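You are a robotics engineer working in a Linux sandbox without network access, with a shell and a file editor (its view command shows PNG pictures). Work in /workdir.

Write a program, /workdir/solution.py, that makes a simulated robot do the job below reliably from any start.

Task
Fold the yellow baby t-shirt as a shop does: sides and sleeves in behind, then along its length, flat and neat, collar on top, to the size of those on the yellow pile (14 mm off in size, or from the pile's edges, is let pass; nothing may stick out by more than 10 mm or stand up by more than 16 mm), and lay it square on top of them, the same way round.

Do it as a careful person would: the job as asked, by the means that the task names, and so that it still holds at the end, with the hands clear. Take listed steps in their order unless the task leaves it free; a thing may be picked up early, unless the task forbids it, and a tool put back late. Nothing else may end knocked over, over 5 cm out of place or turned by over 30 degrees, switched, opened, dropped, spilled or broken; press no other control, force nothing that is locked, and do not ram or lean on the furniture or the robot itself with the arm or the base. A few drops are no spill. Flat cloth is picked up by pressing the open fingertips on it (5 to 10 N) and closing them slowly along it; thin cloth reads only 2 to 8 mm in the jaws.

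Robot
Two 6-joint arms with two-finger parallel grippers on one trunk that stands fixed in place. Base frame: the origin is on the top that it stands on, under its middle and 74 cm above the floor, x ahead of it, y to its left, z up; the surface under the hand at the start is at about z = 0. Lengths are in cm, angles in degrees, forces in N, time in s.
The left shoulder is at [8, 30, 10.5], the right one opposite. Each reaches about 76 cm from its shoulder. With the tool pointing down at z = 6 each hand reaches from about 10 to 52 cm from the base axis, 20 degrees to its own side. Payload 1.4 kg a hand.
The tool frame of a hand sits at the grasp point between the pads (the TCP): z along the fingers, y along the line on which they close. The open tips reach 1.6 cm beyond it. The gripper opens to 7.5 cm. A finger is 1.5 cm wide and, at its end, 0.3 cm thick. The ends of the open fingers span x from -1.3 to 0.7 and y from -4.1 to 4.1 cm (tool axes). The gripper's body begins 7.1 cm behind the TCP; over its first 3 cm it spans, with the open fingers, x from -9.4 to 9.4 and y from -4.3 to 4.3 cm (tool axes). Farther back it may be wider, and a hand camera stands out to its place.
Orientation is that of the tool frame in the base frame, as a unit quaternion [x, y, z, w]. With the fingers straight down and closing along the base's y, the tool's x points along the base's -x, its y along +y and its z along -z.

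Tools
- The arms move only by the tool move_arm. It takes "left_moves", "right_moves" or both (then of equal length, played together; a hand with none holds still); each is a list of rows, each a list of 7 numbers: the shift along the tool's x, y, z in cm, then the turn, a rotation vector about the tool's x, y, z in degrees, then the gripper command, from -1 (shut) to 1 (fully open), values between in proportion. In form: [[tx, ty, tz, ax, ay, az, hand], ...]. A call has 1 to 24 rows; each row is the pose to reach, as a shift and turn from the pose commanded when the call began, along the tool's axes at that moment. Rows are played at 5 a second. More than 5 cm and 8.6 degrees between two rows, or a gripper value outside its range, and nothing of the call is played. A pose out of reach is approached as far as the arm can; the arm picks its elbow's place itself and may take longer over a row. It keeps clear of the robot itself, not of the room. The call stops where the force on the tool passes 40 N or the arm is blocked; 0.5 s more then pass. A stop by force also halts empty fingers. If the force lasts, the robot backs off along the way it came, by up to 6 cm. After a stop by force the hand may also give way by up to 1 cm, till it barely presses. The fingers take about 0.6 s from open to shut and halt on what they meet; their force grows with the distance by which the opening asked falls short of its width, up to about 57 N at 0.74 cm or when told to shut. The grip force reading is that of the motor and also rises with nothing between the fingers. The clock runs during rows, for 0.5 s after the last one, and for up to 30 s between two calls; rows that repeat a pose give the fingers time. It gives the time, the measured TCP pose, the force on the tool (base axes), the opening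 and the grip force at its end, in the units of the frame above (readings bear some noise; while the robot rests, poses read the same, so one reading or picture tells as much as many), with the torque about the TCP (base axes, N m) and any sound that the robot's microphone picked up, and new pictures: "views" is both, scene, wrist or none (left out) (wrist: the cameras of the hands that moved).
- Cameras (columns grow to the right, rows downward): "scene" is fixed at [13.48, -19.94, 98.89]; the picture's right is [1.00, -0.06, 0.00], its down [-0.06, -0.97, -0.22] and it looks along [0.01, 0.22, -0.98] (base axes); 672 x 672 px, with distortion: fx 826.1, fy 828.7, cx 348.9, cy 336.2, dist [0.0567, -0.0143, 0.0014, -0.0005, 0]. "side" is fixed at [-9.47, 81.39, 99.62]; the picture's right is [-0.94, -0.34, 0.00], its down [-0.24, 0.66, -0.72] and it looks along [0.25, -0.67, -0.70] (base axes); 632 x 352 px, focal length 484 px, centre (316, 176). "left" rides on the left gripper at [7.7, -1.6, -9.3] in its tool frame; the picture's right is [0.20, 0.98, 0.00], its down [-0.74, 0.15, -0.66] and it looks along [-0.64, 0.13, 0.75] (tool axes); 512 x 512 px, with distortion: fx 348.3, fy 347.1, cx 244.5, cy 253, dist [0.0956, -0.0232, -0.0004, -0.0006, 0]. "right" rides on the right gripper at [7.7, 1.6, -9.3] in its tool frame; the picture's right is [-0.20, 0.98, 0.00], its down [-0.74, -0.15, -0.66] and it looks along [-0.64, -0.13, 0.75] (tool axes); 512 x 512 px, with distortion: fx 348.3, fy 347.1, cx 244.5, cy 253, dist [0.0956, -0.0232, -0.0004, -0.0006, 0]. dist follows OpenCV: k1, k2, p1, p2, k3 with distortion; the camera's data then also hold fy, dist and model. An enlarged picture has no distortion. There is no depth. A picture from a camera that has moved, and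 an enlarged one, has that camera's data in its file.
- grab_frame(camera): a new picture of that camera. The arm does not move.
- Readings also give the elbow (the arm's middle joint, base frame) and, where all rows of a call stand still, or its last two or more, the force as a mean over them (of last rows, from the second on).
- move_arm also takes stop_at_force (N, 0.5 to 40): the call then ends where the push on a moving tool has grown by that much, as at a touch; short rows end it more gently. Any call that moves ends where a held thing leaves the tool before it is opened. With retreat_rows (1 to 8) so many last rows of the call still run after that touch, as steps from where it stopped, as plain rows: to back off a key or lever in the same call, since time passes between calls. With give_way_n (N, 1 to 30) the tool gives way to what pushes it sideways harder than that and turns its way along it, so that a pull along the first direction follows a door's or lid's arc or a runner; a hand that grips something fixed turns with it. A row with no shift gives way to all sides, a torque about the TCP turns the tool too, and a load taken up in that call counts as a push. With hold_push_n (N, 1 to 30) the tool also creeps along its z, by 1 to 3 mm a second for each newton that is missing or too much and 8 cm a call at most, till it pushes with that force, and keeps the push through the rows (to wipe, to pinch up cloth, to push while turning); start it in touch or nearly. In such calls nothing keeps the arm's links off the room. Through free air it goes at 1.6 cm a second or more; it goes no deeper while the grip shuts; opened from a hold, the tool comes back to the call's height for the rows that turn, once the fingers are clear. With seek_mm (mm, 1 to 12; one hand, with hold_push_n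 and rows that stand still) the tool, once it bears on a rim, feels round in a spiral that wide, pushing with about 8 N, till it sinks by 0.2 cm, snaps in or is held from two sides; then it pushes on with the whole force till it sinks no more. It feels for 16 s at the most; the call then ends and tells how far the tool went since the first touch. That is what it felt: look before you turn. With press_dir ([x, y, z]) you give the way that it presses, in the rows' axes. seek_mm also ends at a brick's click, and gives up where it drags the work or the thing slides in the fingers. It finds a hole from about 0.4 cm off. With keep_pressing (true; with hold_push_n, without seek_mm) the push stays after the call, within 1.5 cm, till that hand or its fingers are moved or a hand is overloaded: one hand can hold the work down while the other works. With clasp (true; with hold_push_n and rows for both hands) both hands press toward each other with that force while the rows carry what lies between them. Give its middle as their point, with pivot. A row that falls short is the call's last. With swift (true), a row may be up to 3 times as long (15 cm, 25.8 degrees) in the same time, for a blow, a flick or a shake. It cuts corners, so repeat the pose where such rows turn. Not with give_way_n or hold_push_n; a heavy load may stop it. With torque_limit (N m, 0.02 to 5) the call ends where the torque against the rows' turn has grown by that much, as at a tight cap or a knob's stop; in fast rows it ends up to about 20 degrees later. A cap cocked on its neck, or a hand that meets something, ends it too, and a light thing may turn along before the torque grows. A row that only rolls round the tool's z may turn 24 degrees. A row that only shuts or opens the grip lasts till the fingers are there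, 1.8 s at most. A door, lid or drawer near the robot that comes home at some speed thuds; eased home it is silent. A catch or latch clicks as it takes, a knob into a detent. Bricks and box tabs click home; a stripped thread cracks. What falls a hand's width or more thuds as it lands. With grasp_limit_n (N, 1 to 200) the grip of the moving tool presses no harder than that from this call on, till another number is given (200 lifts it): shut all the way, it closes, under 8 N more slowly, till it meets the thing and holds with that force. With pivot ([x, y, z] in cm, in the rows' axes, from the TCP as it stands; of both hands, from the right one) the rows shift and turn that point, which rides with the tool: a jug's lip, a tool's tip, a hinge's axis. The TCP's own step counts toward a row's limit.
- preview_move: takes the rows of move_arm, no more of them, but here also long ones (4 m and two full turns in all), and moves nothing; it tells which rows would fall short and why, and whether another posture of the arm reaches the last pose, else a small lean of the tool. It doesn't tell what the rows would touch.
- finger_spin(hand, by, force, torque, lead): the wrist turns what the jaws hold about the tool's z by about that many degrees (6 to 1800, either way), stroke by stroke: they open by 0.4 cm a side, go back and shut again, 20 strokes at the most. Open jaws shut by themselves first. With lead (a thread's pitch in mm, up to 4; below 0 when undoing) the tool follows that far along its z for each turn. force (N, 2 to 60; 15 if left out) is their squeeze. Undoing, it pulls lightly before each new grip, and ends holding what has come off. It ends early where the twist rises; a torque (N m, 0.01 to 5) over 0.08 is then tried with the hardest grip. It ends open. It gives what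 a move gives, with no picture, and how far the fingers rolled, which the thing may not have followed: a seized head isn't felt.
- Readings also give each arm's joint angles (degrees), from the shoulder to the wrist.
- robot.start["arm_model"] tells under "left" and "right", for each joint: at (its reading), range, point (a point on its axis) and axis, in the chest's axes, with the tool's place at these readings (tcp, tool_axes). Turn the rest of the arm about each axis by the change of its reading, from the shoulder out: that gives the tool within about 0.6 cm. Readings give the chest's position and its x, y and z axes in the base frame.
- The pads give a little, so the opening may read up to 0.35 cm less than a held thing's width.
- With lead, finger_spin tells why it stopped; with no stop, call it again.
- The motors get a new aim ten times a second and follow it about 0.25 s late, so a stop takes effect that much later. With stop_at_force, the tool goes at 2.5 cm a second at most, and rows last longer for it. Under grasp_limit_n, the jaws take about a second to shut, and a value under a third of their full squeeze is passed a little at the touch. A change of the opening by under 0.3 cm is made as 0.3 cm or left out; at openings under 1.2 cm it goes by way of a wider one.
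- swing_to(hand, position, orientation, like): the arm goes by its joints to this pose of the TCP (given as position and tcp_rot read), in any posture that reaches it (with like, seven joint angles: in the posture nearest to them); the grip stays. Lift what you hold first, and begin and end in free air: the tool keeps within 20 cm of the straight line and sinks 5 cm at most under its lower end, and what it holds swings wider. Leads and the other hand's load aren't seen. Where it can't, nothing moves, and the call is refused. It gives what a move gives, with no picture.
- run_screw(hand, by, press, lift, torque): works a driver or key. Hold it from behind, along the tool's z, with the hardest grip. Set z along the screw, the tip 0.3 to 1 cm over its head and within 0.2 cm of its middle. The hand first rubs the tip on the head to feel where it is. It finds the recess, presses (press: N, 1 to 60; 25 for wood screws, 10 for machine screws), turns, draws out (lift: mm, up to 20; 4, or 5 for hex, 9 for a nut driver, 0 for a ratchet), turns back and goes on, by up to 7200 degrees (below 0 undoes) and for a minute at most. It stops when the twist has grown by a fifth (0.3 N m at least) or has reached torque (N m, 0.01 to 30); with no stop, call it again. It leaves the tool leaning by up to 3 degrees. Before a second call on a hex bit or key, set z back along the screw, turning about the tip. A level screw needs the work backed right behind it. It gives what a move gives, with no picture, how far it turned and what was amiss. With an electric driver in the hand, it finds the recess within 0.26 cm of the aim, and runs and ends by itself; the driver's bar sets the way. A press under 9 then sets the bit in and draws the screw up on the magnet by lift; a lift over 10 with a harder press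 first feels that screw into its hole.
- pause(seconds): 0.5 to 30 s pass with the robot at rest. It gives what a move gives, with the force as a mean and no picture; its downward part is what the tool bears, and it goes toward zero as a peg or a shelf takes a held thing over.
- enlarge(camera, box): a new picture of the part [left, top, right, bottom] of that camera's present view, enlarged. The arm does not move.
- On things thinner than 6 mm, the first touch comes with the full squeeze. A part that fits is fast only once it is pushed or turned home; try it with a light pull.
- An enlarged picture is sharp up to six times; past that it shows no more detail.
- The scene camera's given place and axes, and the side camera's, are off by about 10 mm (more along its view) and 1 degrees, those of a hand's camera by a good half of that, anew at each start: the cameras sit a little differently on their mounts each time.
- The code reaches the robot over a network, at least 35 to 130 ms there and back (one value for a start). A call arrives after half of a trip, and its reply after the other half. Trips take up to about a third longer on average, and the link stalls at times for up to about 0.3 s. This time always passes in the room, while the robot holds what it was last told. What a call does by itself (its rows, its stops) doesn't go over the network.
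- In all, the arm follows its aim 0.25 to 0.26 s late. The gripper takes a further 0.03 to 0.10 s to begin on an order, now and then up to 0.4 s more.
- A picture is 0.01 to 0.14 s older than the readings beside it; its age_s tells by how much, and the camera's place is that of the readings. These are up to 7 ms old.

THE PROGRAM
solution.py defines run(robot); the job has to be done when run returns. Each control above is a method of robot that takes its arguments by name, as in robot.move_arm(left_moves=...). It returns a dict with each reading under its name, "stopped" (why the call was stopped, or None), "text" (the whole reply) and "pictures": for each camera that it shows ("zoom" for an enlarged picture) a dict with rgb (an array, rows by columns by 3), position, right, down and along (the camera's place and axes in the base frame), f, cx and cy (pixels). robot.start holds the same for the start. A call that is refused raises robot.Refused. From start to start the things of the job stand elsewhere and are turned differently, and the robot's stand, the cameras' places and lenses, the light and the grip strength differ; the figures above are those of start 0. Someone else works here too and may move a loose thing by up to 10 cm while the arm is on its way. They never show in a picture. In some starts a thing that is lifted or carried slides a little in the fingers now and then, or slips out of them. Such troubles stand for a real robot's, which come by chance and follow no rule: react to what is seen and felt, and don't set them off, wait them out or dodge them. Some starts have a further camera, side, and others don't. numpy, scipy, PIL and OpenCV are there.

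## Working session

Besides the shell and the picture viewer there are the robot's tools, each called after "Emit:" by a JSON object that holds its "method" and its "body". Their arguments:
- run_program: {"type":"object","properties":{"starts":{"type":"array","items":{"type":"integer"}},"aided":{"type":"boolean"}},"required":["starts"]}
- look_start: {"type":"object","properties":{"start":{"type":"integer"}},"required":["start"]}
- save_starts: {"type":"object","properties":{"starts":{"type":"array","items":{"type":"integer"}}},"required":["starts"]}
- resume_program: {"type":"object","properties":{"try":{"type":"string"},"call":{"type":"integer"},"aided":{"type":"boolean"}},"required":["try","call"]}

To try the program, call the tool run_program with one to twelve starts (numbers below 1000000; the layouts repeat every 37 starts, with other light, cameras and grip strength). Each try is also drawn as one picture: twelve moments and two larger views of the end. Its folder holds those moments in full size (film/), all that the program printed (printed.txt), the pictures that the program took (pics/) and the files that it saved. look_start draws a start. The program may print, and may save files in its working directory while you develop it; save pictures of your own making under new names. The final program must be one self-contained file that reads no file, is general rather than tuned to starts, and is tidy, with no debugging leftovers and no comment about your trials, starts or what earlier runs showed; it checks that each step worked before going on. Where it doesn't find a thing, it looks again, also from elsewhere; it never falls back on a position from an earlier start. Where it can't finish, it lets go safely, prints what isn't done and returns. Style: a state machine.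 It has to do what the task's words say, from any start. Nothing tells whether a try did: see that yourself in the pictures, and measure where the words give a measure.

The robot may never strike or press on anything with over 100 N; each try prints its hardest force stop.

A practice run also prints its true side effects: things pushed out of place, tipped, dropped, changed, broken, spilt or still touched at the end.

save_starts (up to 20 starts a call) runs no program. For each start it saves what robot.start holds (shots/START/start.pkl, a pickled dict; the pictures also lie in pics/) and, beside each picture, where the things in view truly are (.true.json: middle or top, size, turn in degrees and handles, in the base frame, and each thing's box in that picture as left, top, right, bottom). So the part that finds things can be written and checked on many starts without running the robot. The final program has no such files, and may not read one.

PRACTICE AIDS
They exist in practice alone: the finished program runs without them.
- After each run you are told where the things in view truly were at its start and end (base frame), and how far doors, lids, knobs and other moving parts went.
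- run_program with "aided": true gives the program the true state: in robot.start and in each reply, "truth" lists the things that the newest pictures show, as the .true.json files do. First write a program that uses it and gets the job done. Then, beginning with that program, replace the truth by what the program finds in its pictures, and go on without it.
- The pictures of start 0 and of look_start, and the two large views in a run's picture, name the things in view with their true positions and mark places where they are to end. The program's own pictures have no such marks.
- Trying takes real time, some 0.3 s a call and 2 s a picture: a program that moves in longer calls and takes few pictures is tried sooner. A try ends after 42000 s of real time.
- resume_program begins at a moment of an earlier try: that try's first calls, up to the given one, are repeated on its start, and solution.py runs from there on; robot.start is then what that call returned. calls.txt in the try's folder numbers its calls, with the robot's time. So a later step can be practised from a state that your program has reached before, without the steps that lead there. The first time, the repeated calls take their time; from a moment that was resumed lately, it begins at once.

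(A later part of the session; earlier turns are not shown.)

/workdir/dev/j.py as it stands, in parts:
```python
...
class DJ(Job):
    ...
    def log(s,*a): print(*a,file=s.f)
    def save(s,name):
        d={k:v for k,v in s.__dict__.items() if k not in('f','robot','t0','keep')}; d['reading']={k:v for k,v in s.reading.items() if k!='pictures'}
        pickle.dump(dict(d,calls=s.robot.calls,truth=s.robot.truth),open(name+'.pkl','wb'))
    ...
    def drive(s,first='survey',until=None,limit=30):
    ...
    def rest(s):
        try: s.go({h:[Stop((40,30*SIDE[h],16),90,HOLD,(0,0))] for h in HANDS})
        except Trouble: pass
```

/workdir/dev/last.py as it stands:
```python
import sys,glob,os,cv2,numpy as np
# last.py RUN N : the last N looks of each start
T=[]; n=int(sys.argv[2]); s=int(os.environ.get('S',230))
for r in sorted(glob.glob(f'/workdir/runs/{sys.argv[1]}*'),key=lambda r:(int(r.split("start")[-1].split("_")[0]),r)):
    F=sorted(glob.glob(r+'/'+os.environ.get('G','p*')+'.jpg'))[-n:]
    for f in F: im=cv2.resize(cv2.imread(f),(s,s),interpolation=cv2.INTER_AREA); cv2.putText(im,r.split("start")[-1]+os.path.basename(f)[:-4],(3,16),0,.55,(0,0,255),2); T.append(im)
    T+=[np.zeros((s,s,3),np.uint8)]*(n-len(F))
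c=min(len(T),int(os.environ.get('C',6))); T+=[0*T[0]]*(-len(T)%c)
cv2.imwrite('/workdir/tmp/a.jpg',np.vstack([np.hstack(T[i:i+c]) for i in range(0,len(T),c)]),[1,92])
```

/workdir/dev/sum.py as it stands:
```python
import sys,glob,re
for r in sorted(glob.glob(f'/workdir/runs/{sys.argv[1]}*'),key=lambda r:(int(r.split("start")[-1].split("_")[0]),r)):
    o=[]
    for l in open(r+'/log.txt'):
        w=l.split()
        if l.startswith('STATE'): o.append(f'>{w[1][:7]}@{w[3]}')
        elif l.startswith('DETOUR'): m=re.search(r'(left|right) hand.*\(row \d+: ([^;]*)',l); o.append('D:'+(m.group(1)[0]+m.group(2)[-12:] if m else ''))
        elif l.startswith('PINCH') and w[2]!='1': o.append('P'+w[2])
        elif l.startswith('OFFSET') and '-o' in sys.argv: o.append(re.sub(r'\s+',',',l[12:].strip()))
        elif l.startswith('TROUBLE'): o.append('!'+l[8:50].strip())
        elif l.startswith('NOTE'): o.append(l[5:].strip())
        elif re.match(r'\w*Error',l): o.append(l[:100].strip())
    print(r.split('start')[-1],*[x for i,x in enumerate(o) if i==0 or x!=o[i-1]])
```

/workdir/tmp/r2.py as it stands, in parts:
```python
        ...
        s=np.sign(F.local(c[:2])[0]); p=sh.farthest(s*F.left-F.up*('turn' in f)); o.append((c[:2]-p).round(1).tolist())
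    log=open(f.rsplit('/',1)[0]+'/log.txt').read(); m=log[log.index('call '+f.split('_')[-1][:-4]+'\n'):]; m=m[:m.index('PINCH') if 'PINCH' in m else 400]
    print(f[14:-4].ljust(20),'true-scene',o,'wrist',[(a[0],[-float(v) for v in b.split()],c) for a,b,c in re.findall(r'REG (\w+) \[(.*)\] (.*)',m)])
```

```bash
cd /workdir && cat > tmp/stub.py <<'E'
import sys; sys.path.insert(0,'/workdir/dev')
from j import *
def run(robot):
    b=DJ(robot)
    try: b.drive(limit=45); b.save(f'end_{b.robot.calls}')
    except Exception: b.log(traceback.format_exc()); print('CRASH')
    b.rest()
E
cp tmp/stub.py solution.py; df -h /workdir | tail -1
```

```text
/dev/vda        252G  6.1G   76G   8% /
```

Emit:
{"method": "run_program", "body": {"starts": [23,28,21,22,25,30,20,27], "aided": true}}

```text
start 23: the program ran to its end; ended at 266 s after 113 calls; force stops 0; side effects: none; picture: runs/086_start23/film.png
truly, at the start (base frame, cm): yellow baby t-shirt middle [20.3, 1.3, 1.7], its own corners (two of the hem, then the upper outer ends) [[18.5, -2.6, 0.2], [22.0, -0.4, 0.2], [14.2, 9.4, 0.2], [27.9, 1.4, 1.2]], the middle of its top edge [21.4, -7.4, 0.3], 34% lying open; folded baby t-shirt middle [24.9, 32.3, 5.0], turned 100.0 degrees; folded baby t-shirt middle [24.5, 32.4, 3.0], turned 101.0 degrees; folded baby t-shirt middle [24.1, 31.7, 1.0], turned 99.0 degrees
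truly, at the end (base frame, cm): yellow baby t-shirt middle [33.3, -2.2, 0.5], its own corners (two of the hem, then the upper outer ends) [[46.4, -11.7, -5.4], [45.5, 12.4, 0.5], [24.1, 15.9, 1.9], [27.6, -21.8, 2.0]], the middle of its top edge [33.6, -2.6, 0.7], 65% lying open; folded baby t-shirt middle [24.9, 32.3, 5.0], turned 100.0 degrees; folded baby t-shirt middle [24.5, 32.4, 3.0], turned 101.0 degrees; folded baby t-shirt middle [24.1, 31.7, 1.0], turned 99.0 degrees
truly, parts that move: teal sample box inner wall turns from 90 (shut) to 0 (open) degrees: -0 at the start, -0 to -0 on the way, -0 at the end; teal sample box wall top turns from 90 (shut) to 0 (open) degrees: -0 at the start, -0 to -0 on the way, -0 at the end; teal sample box front wall turns from 90 (shut) to 0 (open) degrees: -0 at the start, -0 to -0 on the way, -0 at the end; teal sample box right front ear turns from 90 (shut) to 0 (open) degrees: -0 at the start, -0 to -0 on the way, -0 at the end; teal sample box right side turns from 90 (shut) to 0 (open) degrees: 0 at the start, 0 to 0 on the way, 0 at the end
TROUBLE turn_over the fingers do not get hold of the cloth
TROUBLE turn_over the shirt has been moved
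TROUBLE turn_over the shirt has been moved

start 28: the program ran to its end; ended at 305 s after 126 calls; force stops 0; side effects: none; picture: runs/086_start28/film.png
truly, at the start (base frame, cm): yellow baby t-shirt middle [16.7, 2.3, 1.7], its own corners (two of the hem, then the upper outer ends) [[14.9, -1.6, 0.2], [18.4, 0.6, 0.2], [10.6, 10.4, 0.2], [24.3, 2.4, 1.2]], the middle of its top edge [17.8, -6.4, 0.3], 34% lying open; folded baby t-shirt middle [25.1, 26.4, 5.0], turned 75.0 degrees; folded baby t-shirt middle [25.2, 28.0, 3.0], turned 76.0 degrees; folded baby t-shirt middle [24.5, 27.5, 1.0], turned 74.0 degrees
truly, at the end (base frame, cm): yellow baby t-shirt middle [26.4, 19.5, 6.4], its own corners (two of the hem, then the upper outer ends) [[19.9, 16.8, 0.8], [24.6, 11.7, 0.9], [24.1, 28.7, 7.1], [25.3, 19.9, 6.7]], the middle of its top edge [19.5, 23.9, 6.2], 27% lying open; folded baby t-shirt middle [27.3, 23.9, 5.0], turned 81.0 degrees; folded baby t-shirt middle [27.3, 25.2, 3.0], turned 82.0 degrees; folded baby t-shirt middle [26.7, 24.8, 1.0], turned 79.0 degrees
truly, parts that move: teal sample box inner wall turns from 90 (shut) to 0 (open) degrees: -0 at the start, -0 to -0 on the way, -0 at the end; teal sample box wall top turns from 90 (shut) to 0 (open) degrees: -0 at the start, -0 to -0 on the way, -0 at the end; teal sample box front wall turns from 90 (shut) to 0 (open) degrees: -0 at the start, -0 to -0 on the way, -0 at the end; teal sample box right front ear turns from 90 (shut) to 0 (open) degrees: -0 at the start, -0 to -0 on the way, -0 at the end; teal sample box left front ear turns from 90 (shut) to 0 (open) degrees: -0 at the start, -0 to -0 on the way, -0 at the end; teal sample box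 right side turns from 90 (shut) to 0 (open) degrees: 0 at the start, 0 to 0 on the way, 0 at the end; teal sample box left side turns from 90 (shut) to 0 (open) degrees: 0 at the start, 0 to 0 on the way, 0 at the end
TROUBLE put_back the pile is not found

start 21: the program ran to its end; ended at 547 s after 216 calls; force stops 0; side effects: tee pile was pushed out of place; picture: runs/086_start21/film.png
truly, at the start (base frame, cm): yellow baby t-shirt middle [18.8, 3.4, 1.7], its own corners (two of the hem, then the upper outer ends) [[15.7, 0.4, 0.2], [19.8, 1.3, 0.2], [15.9, 13.1, 0.2], [26.0, 0.9, 1.2]], the middle of its top edge [16.8, -5.1, 0.3], 35% lying open; folded baby t-shirt middle [25.3, 30.6, 5.0], turned 73.0 degrees; folded baby t-shirt middle [25.4, 32.2, 3.0], turned 74.0 degrees; folded baby t-shirt middle [24.8, 31.8, 1.0], turned 72.0 degrees; rose sample pack middle [25.0, -54.5, 1.2], turned 85.0 degrees; camomile sample pack middle [15.5, -54.5, 1.2], turned 92.0 degrees
truly, at the end (base frame, cm): yellow baby t-shirt middle [28.4, 23.6, 6.6], its own corners (two of the hem, then the upper outer ends) [[19.4, 15.1, 0.8], [20.3, 32.6, 7.5], [29.8, 28.7, 6.5], [23.8, 13.1, 1.2]], the middle of its top edge [21.2, 25.7, 7.1], 34% lying open; folded baby t-shirt middle [27.3, 24.7, 5.0], turned 77.0 degrees; folded baby t-shirt middle [27.5, 25.2, 3.0], turned 75.0 degrees; folded baby t-shirt middle [26.8, 24.8, 1.0], turned 72.0 degrees; rose sample pack middle [25.0, -54.5, 1.2], turned 85.0 degrees; camomile sample pack middle [15.5, -54.5, 1.2], turned 92.0 degrees

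start 22: the program ran to its end; ended at 394 s after 155 calls; force stops 0; side effects: none; picture: runs/086_start22/film.png
truly, at the start (base frame, cm): yellow baby t-shirt middle [24.3, -2.8, 1.7], its own corners (two of the hem, then the upper outer ends) [[23.6, -7.1, 0.2], [26.3, -4.0, 0.2], [16.2, 3.3, 0.2], [31.6, -0.7, 1.2]], the middle of its top edge [27.7, -10.9, 0.3], 35% lying open; folded baby t-shirt middle [30.1, 31.6, 5.0], turned 65.0 degrees; folded baby t-shirt middle [30.3, 32.9, 3.0], turned 66.0 degrees; folded baby t-shirt middle [29.6, 32.4, 1.0], turned 63.0 degrees; rose sample pack middle [25.0, -54.5, 1.2], turned 85.0 degrees; camomile sample pack middle [15.5, -54.5, 1.2], turned 92.0 degrees
truly, at the end (base frame, cm): yellow baby t-shirt middle [27.6, 28.9, 6.6], its own corners (two of the hem, then the upper outer ends) [[17.3, 23.5, 0.9], [29.2, 20.1, 2.1], [30.8, 33.0, 6.1], [23.8, 27.9, 6.9]], the middle of its top edge [22.1, 36.9, 5.4], 33% lying open; folded baby t-shirt middle [29.5, 29.7, 5.0], turned 65.0 degrees; folded baby t-shirt middle [29.8, 31.0, 3.0], turned 66.0 degrees; folded baby t-shirt middle [29.0, 30.5, 1.0], turned 64.0 degrees; aloe sample pack middle [34.5, -54.5, 1.2], turned 94.0 degrees; rose sample pack middle [25.0, -54.5, 1.2], turned 85.0 degrees; camomile sample pack middle [15.5, -54.5, 1.2], turned 92.0 degrees
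truly, parts that move: teal sample box inner wall turns from 90 (shut) to 0 (open) degrees: -0 at the start, -0 to -0 on the way, -0 at the end; teal sample box wall top turns from 90 (shut) to 0 (open) degrees: -0 at the start, -0 to -0 on the way, -0 at the end; teal sample box front wall turns from 90 (shut) to 0 (open) degrees: -0 at the start, -0 to -0 on the way, -0 at the end; teal sample box right front ear turns from 90 (shut) to 0 (open) degrees: -0 at the start, -0 to -0 on the way, -0 at the end; teal sample box left front ear turns from 90 (shut) to 0 (open) degrees: -0 at the start, -0 to -0 on the way, -0 at the end; teal sample box right side turns from 90 (shut) to 0 (open) degrees: 0 at the start, 0 to 0 on the way, 0 at the end; teal sample box left side turns from 90 (shut) to 0 (open) degrees: 0 at the start, 0 to 0 on the way, 0 at the end
TROUBLE put_back the pile is not found

start 25: the program ran to its end; ended at 498 s after 210 calls; force stops 0; side effects: none; picture: runs/086_start25/film.png
truly, at the start (base frame, cm): yellow baby t-shirt middle [33.2, 16.7, 1.7], its own corners (two of the hem, then the upper outer ends) [[30.5, 13.3, 0.2], [34.4, 14.7, 0.2], [29.0, 25.9, 0.2], [40.6, 15.1, 1.2]], the middle of its top edge [32.3, 8.0, 0.3], 35% lying open; aloe sample pack middle [39.5, -39.5, 1.2], turned 94.0 degrees; rose sample pack middle [30.0, -39.5, 1.2], turned 85.0 degrees; folded baby t-shirt middle [23.2, 44.7, 5.0], turned 59.0 degrees; camomile sample pack middle [20.5, -39.5, 1.2], turned 92.0 degrees; folded baby t-shirt middle [23.5, 45.6, 3.0], turned 60.0 degrees; folded baby t-shirt middle [22.7, 45.2, 1.0], turned 57.0 degrees; teal sample box inner wall middle [30.0, -53.2, 0.2], turned to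 -0.0 degrees (shut 90.0, open 0.0); teal sample box wall top middle [30.0, -55.9, 0.2], turned to -0.0 degrees (shut 90.0, open 0.0); teal sample box left front ear middle [42.6, -58.6, 0.2], turned to -0.0 degrees (shut 90.0, open 0.0); teal sample box front wall middle [30.0, -58.7, 0.2], turned to -0.0 degrees (shut 90.0, open 0.0); teal sample box left side middle [42.6, -69.8, 0.2], turned to 0.0 degrees (shut 90.0, open 0.0); teal sample box middle [30.0, -69.8, 0.2], turned -180.0 degrees
truly, at the end (base frame, cm): yellow baby t-shirt middle [29.3, 0.1, 0.5], its own corners (two of the hem, then the upper outer ends) [[20.1, -19.2, 1.3], [35.4, -0.9, 0.2], [21.6, 20.5, 1.8], [45.5, -10.9, 0.7]], the middle of its top edge [39.0, 9.8, 0.2], 72% lying open; aloe sample pack middle [39.5, -39.5, 1.2], turned 94.0 degrees; rose sample pack middle [30.0, -39.5, 1.2], turned 85.0 degrees; folded baby t-shirt middle [23.2, 44.7, 5.0], turned 59.0 degrees; folded baby t-shirt middle [23.5, 45.6, 3.0], turned 60.0 degrees; camomile sample pack middle [20.5, -39.5, 1.2], turned 92.0 degrees; folded baby t-shirt middle [22.7, 45.2, 1.0], turned 57.0 degrees; teal sample box inner wall middle [30.0, -53.2, 0.2], turned to -0.0 degrees (shut 90.0, open 0.0); teal sample box wall top middle [30.0, -55.9, 0.2], turned to -0.0 degrees (shut 90.0, open 0.0); teal sample box left front ear middle [42.6, -58.6, 0.2], turned to -0.0 degrees (shut 90.0, open 0.0); teal sample box front wall middle [30.0, -58.7, 0.2], turned to -0.0 degrees (shut 90.0, open 0.0); teal sample box left side middle [42.6, -69.8, 0.2], turned to 0.0 degrees (shut 90.0, open 0.0); teal sample box middle [30.0, -69.8, 0.2], turned -180.0 degrees
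truly, parts that move: teal sample box inner wall turns from 90 (shut) to 0 (open) degrees: -0 at the start, -0 to -0 on the way, -0 at the end; teal sample box wall top turns from 90 (shut) to 0 (open) degrees: -0 at the start, -0 to -0 on the way, -0 at the end; teal sample box left front ear turns from 90 (shut) to 0 (open) degrees: -0 at the start, -0 to -0 on the way, -0 at the end; teal sample box front wall turns from 90 (shut) to 0 (open) degrees: -0 at the start, -0 to -0 on the way, -0 at the end; teal sample box left side turns from 90 (shut) to 0 (open) degrees: 0 at the start, 0 to 0 on the way, 0 at the end; teal sample box right side turns from 90 (shut) to 0 (open) degrees: 0 at the start, 0 to 0 on the way, 0 at the end; teal sample box right back ear turns from 90 (shut) to 0 (open) degrees: 0 at the start, 0 to 0 on the way, 0 at the end; teal sample box back wall turns from 90 (shut) to 0 (open) degrees: -0 at the start, -0 to -0 on the way, -0 at the end

start 30: the program ran to its end; ended at 357 s after 151 calls; force stops 0; side effects: none; picture: runs/086_start30/film.png
truly, at the start (base frame, cm): yellow baby t-shirt middle [25.5, 9.6, 1.7], its own corners (two of the hem, then the upper outer ends) [[23.7, 5.7, 0.2], [27.2, 8.0, 0.2], [19.1, 17.5, 0.2], [33.0, 10.0, 1.2]], the middle of its top edge [26.8, 1.0, 0.3], 35% lying open; folded baby t-shirt middle [27.3, 31.6, 5.0], turned 107.0 degrees; folded baby t-shirt middle [26.9, 31.8, 3.0], turned 109.0 degrees; folded baby t-shirt middle [26.5, 31.0, 1.0], turned 106.0 degrees; aloe sample pack middle [39.5, -49.5, 1.2], turned 94.0 degrees
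truly, at the end (base frame, cm): yellow baby t-shirt middle [27.8, 27.8, 6.8], its own corners (two of the hem, then the upper outer ends) [[20.9, 19.5, 6.4], [18.3, 35.5, 2.4], [27.6, 32.4, 6.8], [28.8, 24.5, 7.0]], the middle of its top edge [20.4, 23.2, 6.8], 35% lying open; folded baby t-shirt middle [28.0, 29.1, 5.0], turned 110.0 degrees; folded baby t-shirt middle [27.6, 29.4, 3.0], turned 111.0 degrees; folded baby t-shirt middle [27.2, 28.6, 1.0], turned 108.0 degrees; aloe sample pack middle [39.5, -49.5, 1.2], turned 94.0 degrees
truly, parts that move: teal sample box inner wall turns from 90 (shut) to 0 (open) degrees: -0 at the start, -0 to -0 on the way, -0 at the end; teal sample box wall top turns from 90 (shut) to 0 (open) degrees: -0 at the start, -0 to -0 on the way, -0 at the end; teal sample box right front ear turns from 90 (shut) to 0 (open) degrees: -0 at the start, -0 to -0 on the way, -0 at the end; teal sample box front wall turns from 90 (shut) to 0 (open) degrees: -0 at the start, -0 to -0 on the way, -0 at the end; teal sample box left front ear turns from 90 (shut) to 0 (open) degrees: -0 at the start, -0 to -0 on the way, -0 at the end; teal sample box left side turns from 90 (shut) to 0 (open) degrees: 0 at the start, 0 to 0 on the way, 0 at the end; teal sample box right side turns from 90 (shut) to 0 (open) degrees: 0 at the start, 0 to 0 on the way, 0 at the end
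TROUBLE put_back the pile is not found

start 20: the program ran to its end; ended at 534 s after 200 calls; force stops 0; side effects: tee pile was pushed out of place; picture: runs/086_start20/film.png
truly, at the start (base frame, cm): yellow baby t-shirt middle [20.2, 13.7, 1.7], its own corners (two of the hem, then the upper outer ends) [[20.9, 18.0, 0.2], [18.2, 14.9, 0.2], [28.3, 7.6, 0.2], [13.0, 11.5, 1.2]], the middle of its top edge [16.8, 21.8, 0.3], 35% lying open; folded baby t-shirt middle [23.5, -17.6, 5.0], turned -109.0 degrees; folded baby t-shirt middle [23.4, -19.2, 3.0], turned -108.0 degrees; folded baby t-shirt middle [24.1, -18.7, 1.0], turned -111.0 degrees
truly, at the end (base frame, cm): yellow baby t-shirt middle [27.5, 2.1, 0.3], its own corners (two of the hem, then the upper outer ends) [[10.2, 15.7, 1.0], [9.4, -9.3, 0.5], [34.5, -18.2, 0.7], [37.1, 21.3, 0.5]], the middle of its top edge [42.7, 1.0, 0.7], 96% lying open; folded baby t-shirt middle [23.6, -31.9, 5.0], turned -108.0 degrees; folded baby t-shirt middle [23.4, -33.5, 3.0], turned -107.0 degrees; folded baby t-shirt middle [24.1, -33.0, 1.0], turned -110.0 degrees
truly, parts that move: teal sample box inner wall turns from 90 (shut) to 0 (open) degrees: -0 at the start, -0 to -0 on the way, -0 at the end; teal sample box front wall turns from 90 (shut) to 0 (open) degrees: -0 at the start, -0 to -0 on the way, -0 at the end; teal sample box right front ear turns from 90 (shut) to 0 (open) degrees: -0 at the start, -0 to -0 on the way, -0 at the end; teal sample box left front ear turns from 90 (shut) to 0 (open) degrees: -0 at the start, -0 to -0 on the way, -0 at the end; teal sample box wall top turns from 90 (shut) to 0 (open) degrees: -0 at the start, -0 to -0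 on the way, -0 at the end

start 27: the program ran to its end; ended at 320 s after 131 calls; force stops 0; side effects: none; picture: runs/086_start27/film.png
truly, at the start (base frame, cm): yellow baby t-shirt middle [17.8, 2.9, 1.7], its own corners (two of the hem, then the upper outer ends) [[21.2, 5.6, 0.2], [17.1, 5.1, 0.2], [19.8, -7.1, 0.2], [11.0, 6.1, 1.2]], the middle of its top edge [20.7, 11.2, 0.3], 35% lying open; folded baby t-shirt middle [31.0, -23.9, 5.0], turned -124.0 degrees; folded baby t-shirt middle [30.6, -24.7, 3.0], turned -123.0 degrees; folded baby t-shirt middle [31.4, -24.3, 1.0], turned -125.0 degrees
truly, at the end (base frame, cm): yellow baby t-shirt middle [29.5, -21.3, 7.1], its own corners (two of the hem, then the upper outer ends) [[39.4, -21.9, 5.3], [33.4, -13.3, 1.5], [29.3, -25.5, 6.1], [28.6, -20.9, 7.4]], the middle of its top edge [34.5, -28.4, 6.2], 29% lying open; folded baby t-shirt middle [28.6, -23.5, 5.0], turned -123.0 degrees; folded baby t-shirt middle [28.2, -24.3, 3.0], turned -122.0 degrees; folded baby t-shirt middle [28.9, -23.9, 1.0], turned -125.0 degrees; camomile sample pack middle [24.5, 54.5, 1.2], turned -88.0 degrees; rose sample pack middle [15.0, 54.5, 1.2], turned -95.0 degrees
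truly, parts that move: teal sample box inner wall turns from 90 (shut) to 0 (open) degrees: -0 at the start, -0 to -0 on the way, -0 at the end; teal sample box front wall turns from 90 (shut) to 0 (open) degrees: -0 at the start, -0 to -0 on the way, -0 at the end; teal sample box left front ear turns from 90 (shut) to 0 (open) degrees: -0 at the start, -0 to -0 on the way, -0 at the end; teal sample box left side turns from 90 (shut) to 0 (open) degrees: 0 at the start, 0 to 0 on the way, 0 at the end; teal sample box wall top turns from 90 (shut) to 0 (open) degrees: -0 at the start, -0 to -0 on the way, -0 at the end; teal sample box right front ear turns from 90 (shut) to 0 (open) degrees: -0 at the start, -0 to -0 on the way, -0 at the end; teal sample box right side turns from 90 (shut) to 0 (open) degrees: 0 at the start, 0 to 0 on the way, 0 at the end
TROUBLE put_back the pile is not found
```

```bash
cd /workdir; python3 dev/sum.py 086 | cut -c1-1500; S=250 C=6 python3 dev/last.py 086 6
```

```text
20 >survey@0 >survey@6 >look_ov@8 >spread@9 >look_ov@11 >spread@13 >look_ov@21 rect 0.84 [2.5 1.8] >spread@23 >look_ov@31 rect 1.0 [0.9 1.1] >turn_ov@33 >look_ov@42 flat 0.7 [18.9 17.7] 869 rect 0.74 [3.3 0.2] >spread@44 >look_ov@52 rect 1.0 [0.2 0. ] >turn_ov@54 >look_ov@63 rect 0.74 [3.3 0.1] >spread@65 >look_ov@73 rect 1.0 [ 0.3 -0.2] >turn_ov@75 >look_ov@84 >spread@86 >look_ov@94 rect 0.69 [-3.8  0.3] >spread@96 >look_ov@98 rect 0.82 [ 0.3 -0.1] >spread@100 >look_ov@102 rect 0.82 [ 0.9 -0.2] >spread@104 >look_ov@106 rect 0.82 [0.2 0. ] >spread@108 >look_ov@116 >spread@118 >look_ov@126 >spread@128 >look_ov@136 >spread@138 >look_ov@146 >spread@148 >look_ov@156 >spread@158 >look_ov@166 >spread@168 >look_ov@176 rect 0.65 [1.8 0.8] >spread@178 >look_ov@186 rect 1.0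 [ 0.2 -0.3] >turn_ov@188 >look_ov@197 flat 1.0 [19.7 20.9] 935 rect 0.59 [3.4 0.1]
21 >survey@0 >survey@5 >look_ov@7 >spread@8 >look_ov@10 >spread@12 >look_ov@20 rect 1.0 [0.2 0.7] >turn_ov@23 >look_ov@33 flat 0.7 [19.9 16.4] 860 rect 0.81 [ 3.6 -0.1] >spread@35 >look_ov@43 rect 1.0 [0.1 0.3] >turn_ov@45 >look_ov@55 flat 0.3 [19.2 14.8] 822 rect 0.84 [ 3.9 -0. ] >spread@57 >look_ov@59 flat 0.3 [19.7 14.5] 813 rect 0.83 [ 3.4 -0.1] >spread@61 >look_ov@63 flat 0.2 [20.2 14.3] 815 rect 0.77 [ 3.3 -0. ] >spread@65 >look_ov@73 rect 1.0 [0.1 0.5] >turn_ov@75 >look_ov@85 flat 0.8 [18.9 17.8] 872 rect 0.82 [4.5 0.1] >spread@87 >look_ov@95 rect 1.0 [0.2 0.3] >turn_ov@97 >look_ov@107 flat 0.6 [19.7 16.6] 869 rect 0.77 [ 3.8 -0. ] >spread@109 >look_ov@117 rect 1.0 [0.4 0. ] >turn_ov@119 >look_ov@129 flat 0.7 [15.5 16.9] 816 rect 0.89 [3.9 1.1] >spread@131 >look_ov@139 rect 0.94 [0.1 0.3] >turn_ov@141 >look_ov@150 flat 1.0 [19.9 19. ] 896 >fold_si@152 >check_s@159 r [5.8 6.5 7.1 8.  8.2] >fold_si@161 >check_s@168 l [6.6 6.9 7.6 8.4 8.6] r [7.9 7.9 7.9 8.2 8.4] >press_s@170 >fold_le@174 grip 5.2 >press@184 K [19.8 18.1] 176 >turn_pa@192 K [19.8 18.7] 177 >turn_pa@196 K [20.  18.5] 182 >fetch_p@199 >fetch_p@204 >stack@205 K [20.  18.6] 182
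22 >survey@0 >survey@5 >look_ov@7 >spread@8 >look_ov@10 >spread@12 >look_ov@20 rect 0.74 [4.5 0.7] >spread@22 >look_ov@30 rect 1.0 [0.5 0.6] >turn_ov@32 >look_ov@41 flat 0.3 [17.8 13.6] 786 rect 0.74 [4.  0.2] >spread@43 >look_ov@45 flat 0.0 [17.5 13.4] 712 rect 0.86 [4.2 0.1] >spread@47 >look_ov@55 rect 1.0 [0.1 0.6] >turn_ov@57 >look_ov@67 flat 1.0 [19.5 18.8] 874 >fold_si@69 >check_s@76 r [7.8 7.7 7.6 7.8 7.8] >fold_si@78 >check_s@85 l [8.7 7.9 7.6 7.8 7.8] r [8.2 8.1 7.7 7.5 7.5] >press_s@87 >fold_le@91 grip 5.8 >press@101 K [19.1 16.9] 175 >turn_pa@108 K [19.5 17.3] 173 >turn_pa@112 K [19.4 17.2] 180 >fetch_p@114 >fetch_p@118 >stack@119 K [19.5 17.2] 180 >check_s@128 >smooth@132 >put_bac@136 !the pile is not found >put_bac@150
23 >survey@0 >look_ov@3 >spread@4 >look_ov@6 >spread@8 >look_ov@16 rect 0.96 [1.4 0.5] >spread@19 >look_ov@27 rect 1.0 [0.7 0.3] >turn_ov@29 >look_ov@39 flat 0.0 [18.4 15.8] 829 rect 0.76 [0.8 2. ] >spread@41 >look_ov@49 rect 1.0 [0.1 0.4] >turn_ov@51 >look_ov@60 flat 0.4 [18.7 16.4] 856 rect 0.68 [ 3.8 -0.1] >spread@62 >look_ov@70 rect 1.0 [0.2 0.3] >turn_ov@72 >look_ov@82 flat 1.0 [19.7 17.5] 900 rect 0.66 [ 3.5 -0.2] >spread@84 >look_ov@92 rect 1.0 [ 0.2 -0.2] >turn_ov@94 P9 !the fingers do not get hold of the cloth >turn_ov@107 !the shirt has been moved >turn_ov@110 !the shirt has been moved
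25 >survey@0 >look_ov@5 >spread@6 >look_ov@8 >spread@10 >look_ov@18 rect 0.72 [3.6 1.5] >spread@21 >look_ov@29 rect 1.0 [0.2 0.4] >turn_ov@31 >look_ov@40 flat 0.6 [17.7 16.4] 821 rect 0.75 [3.6 0.5] >spread@42 >look_ov@50 flat 0 [11.8 13.8] 705 rect 0.62 [-0.1  3.3] >spread@52 >look_ov@60 rect 0.62 [0.  3.1] >spread@62 >look_ov@70 flat 0 [12.6 13.3] 709 rect 0.59 [0.  3.1] >spread@72 >look_ov@80 flat 0 [12.2 13.6] 716 rect 0.59 [0.  3.2] >spread@82 >look_ov@90 rect 0.59 [0.1 3.2] >spread@92 >look_ov@100 rect 0.59 [0.  3.4] >spread@102 >look_ov@104 rect 0.68 [-0.2  3.1] >spread@106 >look_ov@114 rect 1.0 [0.  0.6] >turn_ov@116 >look_ov@125 flat 0.4 [18.4 15.8] 840 rect 0.76 [4.1 0.3] >spread@127 >look_ov@129 flat 0.3 [17.8 15.6] 777 rect 0.76 [ 3.6 -0. ] >spread@131 >look_ov@139 rect 0.63 [-0.   2.9] >spread@141 >look_ov@149 rect 0.63 [0.1 2.6] >spread@151 >look_ov@159 rect 0.62 [0.1 2.6] >spread@161 >look_ov@169 rect 0.62 [0.1 2.8] >spread@171 >look_ov@179 flat 0 [11.6 14.3] 709 rect 0.6 [0.1 3. ] >spread@181 >look_ov@189 rect 0.68 [0.7 2.5] >spread@191 >look_ov@199 rect 0.63 [-0.1  3.4] >spread@201
27 >survey@0 >survey@5 >look_ov@7 >spread@8 >look_ov@10 >spread@12 >look_ov@20 rect 1.0 [0.2 0.4] >turn_ov@22 >look_ov@32 flat 0.7 [19.  18.8] 895 >fold_si@34 >check_s@41 r [6.8 7.3 7.6 8.6 8.8] >fold_si@43 >check_s@50 l [6.  6.7 7.3 7.9 8. ] r [7.8 8.  7.9 8.1 8.3] >press_s@52 >fold_le@56 grip 4.6 >press@66 K [17.6 17. ] 177 >turn_pa@73 K [17.  17.2] 176 >turn_pa@77 K [17.1 16.9] 72 >turn_pa@81 K [17.6 16.9] 9 >fetch_p@83 >fetch_p@87 >stack@88 K [17.6 16.9] 9 >check_s@97 >smooth@102 >put_bac@106 !the pile is not found >put_bac@126
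28 >survey@0 >survey@5 >look_ov@7 >spread@8 >look_ov@10 >spread@12 >look_ov@20 rect 0.97 [0.2 0.5] >turn_ov@22 >look_ov@32 flat 1.0 [18.4 19.8] 898 >fold_si@34 >check_s@41 l [9.8 9.4 8.7 9.1 9.2] >fold_si@43 >check_s@50 l [8.4 8.2 8.  9.  9.1] r [8.3 8.2 8.1 8.1 8.3] >press_s@52 >fold_le@56 grip 6.6 >press@66 K [20.  18.2] 169 >turn_pa@73 K [20.7 18.8] 169 >turn_pa@77 K [20.3 18.6] 183 >fetch_p@79 >fetch_p@83 >stack@84 K [20.2 18.6] 183 >check_s@93 >smooth@97 >put_bac@101 !the pile is not found >put_bac@121
30 >survey@0 >look_ov@3 >spread@4 >look_ov@6 >spread@8 >look_ov@16 rect 0.81 [1.7 1.6] >spread@18 >look_ov@26 rect 1.0 [0.6 0.9] >turn_ov@28 >look_ov@37 flat 0.8 [15.9 18.8] 836 rect 0.65 [0.5 3.1] >spread@39 >look_ov@47 rect 1.0 [0.3 0.5] >turn_ov@49 >look_ov@58 flat 1.0 [19.2 19.4] 873 >fold_si@60 >check_s@67 l [10.8  9.2  8.1  8.2  8.3] >fold_si@69 >check_s@76 l [10.2  9.   8.1  8.2  8.2] r [8.2 8.2 8.1 8.5 8.7] >press_s@78 >fold_le@82 grip 5.6 >press@92 K [21.9 16.5] 179 >turn_pa@98 K [22.4 16.8] 178 >turn_pa@102 K [22.4 16.9] 181 >fetch_p@104 >fetch_p@108 >stack@109 K [22.4 16.9] 181 >check_s@118 >smooth@122 >put_bac@126 !the pile is not found >put_bac@146
```

View /workdir/tmp/a.jpg

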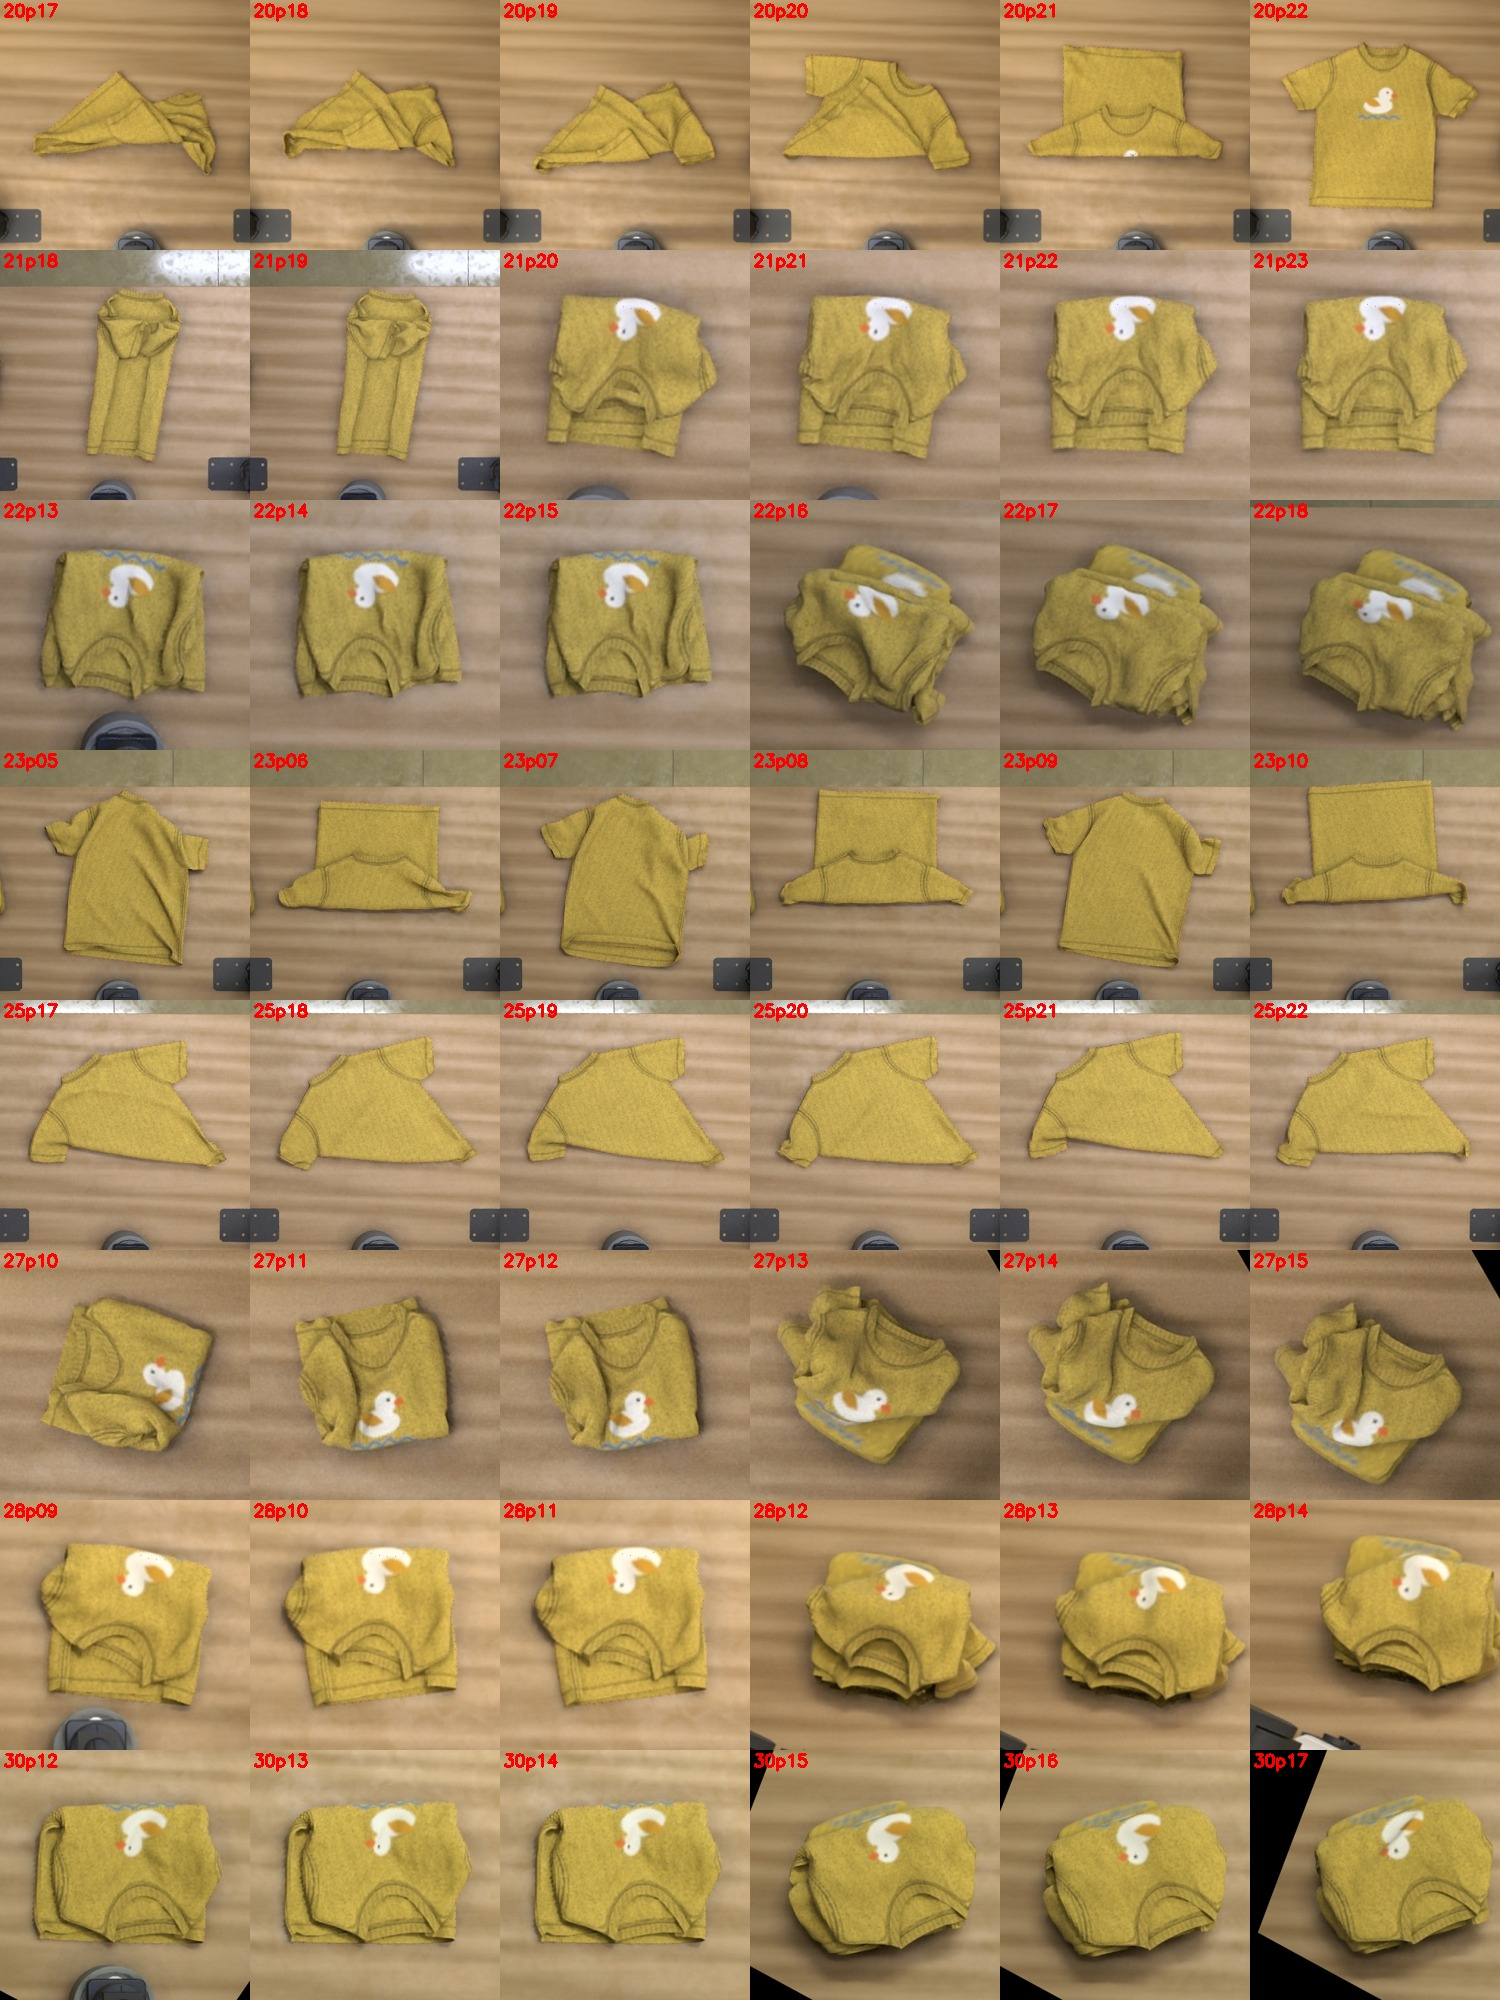

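```bash
cd /workdir
cat > dev/after.py <<'E'
import sys,glob,os,cv2,numpy as np
# after.py RUN state [before] : the look after each run of a state
T=[]; s=int(os.environ.get('S',230))
for r in sorted(glob.glob(f'/workdir/runs/{sys.argv[1]}*'),key=lambda r:(int(r.split("start")[-1].split("_")[0]),r)):
    want=False; last=None
    for l in open(r+'/log.txt'):
        w=l.split()
        if l.startswith('STATE') and w[1]==sys.argv[2]: want=w[3]
        if l.startswith('SHIRT'):
            if want:
                for n in ([last] if len(sys.argv)>3 else [])+[int(w[1])]:
                    im=cv2.resize(cv2.imread(f'{r}/p{n:02d}.jpg'),(s,s),interpolation=cv2.INTER_AREA); cv2.putText(im,f'{r.split("start")[-1]}p{n}@{want}',(3,16),0,.5,(0,0,255),2); T.append(im)
            want=False; last=int(w[1])
c=min(len(T),int(os.environ.get('C',6))); T+=[0*T[0]]*(-len(T)%c)
cv2.imwrite('/workdir/tmp/a.jpg',np.vstack([np.hstack(T[i:i+c]) for i in range(0,len(T),c)]),[1,92])
E
S=230 C=7 python3 dev/after.py 086 turn_over
for s in 21 22 23 25 30; do echo $s; awk '/^STATE/{on=($2=="turn_over")} on&&/^(STATE|OFFSET|PINCH|REG)/{printf "%s; ",$0} on&&/^PINCH/{print ""}' runs/086_start$s/log.txt | sed 's/STATE turn_over //; s/OFFSET [a-z]* [^;]*;//g' ; done
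```

```text
21
call 23; REG left [0. 0.] 0;  REG right [-0.3 -0.7] 1.0;  PINCH calls 1 ('l', 0.16) ('r', 0.2); 
call 45; REG left [0. 0.] 0;  REG right [-0.3 -0.5] 1.0;  PINCH calls 1 ('l', 0.16) ('r', 0.22); 
call 75; REG left [ 0.4 -0.3] 1.0;  REG right [-0.4 -0.7] 1.0;  PINCH calls 1 ('l', 0.15) ('r', 0.22); 
call 97; REG left [0. 0.] 0;  REG right [-0.1 -0.7] 1.0;  PINCH calls 1 ('l', 0.16) ('r', 0.24); 
call 119; REG left [0. 0.] 0;  REG right [-0.3 -0.6] 1.0;  PINCH calls 1 ('l', 0.15) ('r', 0.24); 
call 141; REG left [0. 0.] 0;  REG right [-0.1 -0.9] 0.91;  PINCH calls 1 ('l', 0.15) ('r', 0.24); 
22
call 32; REG left [1.  2.1] 0.51;  REG right [-0.2  0.6] 0.67;  PINCH calls 1 ('l', 0.17) ('r', 0.2); 
call 57; REG left [0.9 3.5] 0.4;  REG right [-0.  -0.3] 0.47;  PINCH calls 1 ('l', 0.24) ('r', 0.2); 
23
call 29; REG left [0. 0.] 0;  REG right [0.1 0.2] 0.88;  PINCH calls 1 ('l', 0.17) ('r', 0.19); 
call 51; REG left [0. 0.] 0;  REG right [-0.2  0.2] 1.0;  PINCH calls 1 ('l', 0.17) ('r', 0.19); 
call 72; REG left [0. 0.] 0;  REG right [-0.2 -0. ] 0.89;  PINCH calls 1 ('l', 0.17) ('r', 0.21); 
call 94; REG left [0. 0.] 0;  REG right [-0.3  0.7] 0.97;  PINCH calls 9 ('l', 0.15) ('r', 0.0); 
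call 107; STATE turn_over call 110; 25
call 31; REG left [0. 0.] 0;  REG right [0.4 0.5] 1.0;  PINCH calls 1 ('l', 0.24) ('r', 0.16); 
call 116; REG left [0. 0.] 0;  REG right [-0.2  0. ] 1.0;  PINCH calls 1 ('l', 0.16) ('r', 0.2); 
30
call 28; REG left [0. 0.] 0;  REG right [-0.8  0.9] 1.0;  PINCH calls 1 ('l', 0.24) ('r', 0.24); 
call 49; REG left [0. 0.] 0;  REG right [-0.6  0.8] 1.0;  PINCH calls 1 ('l', 0.24) ('r', 0.24); 
```

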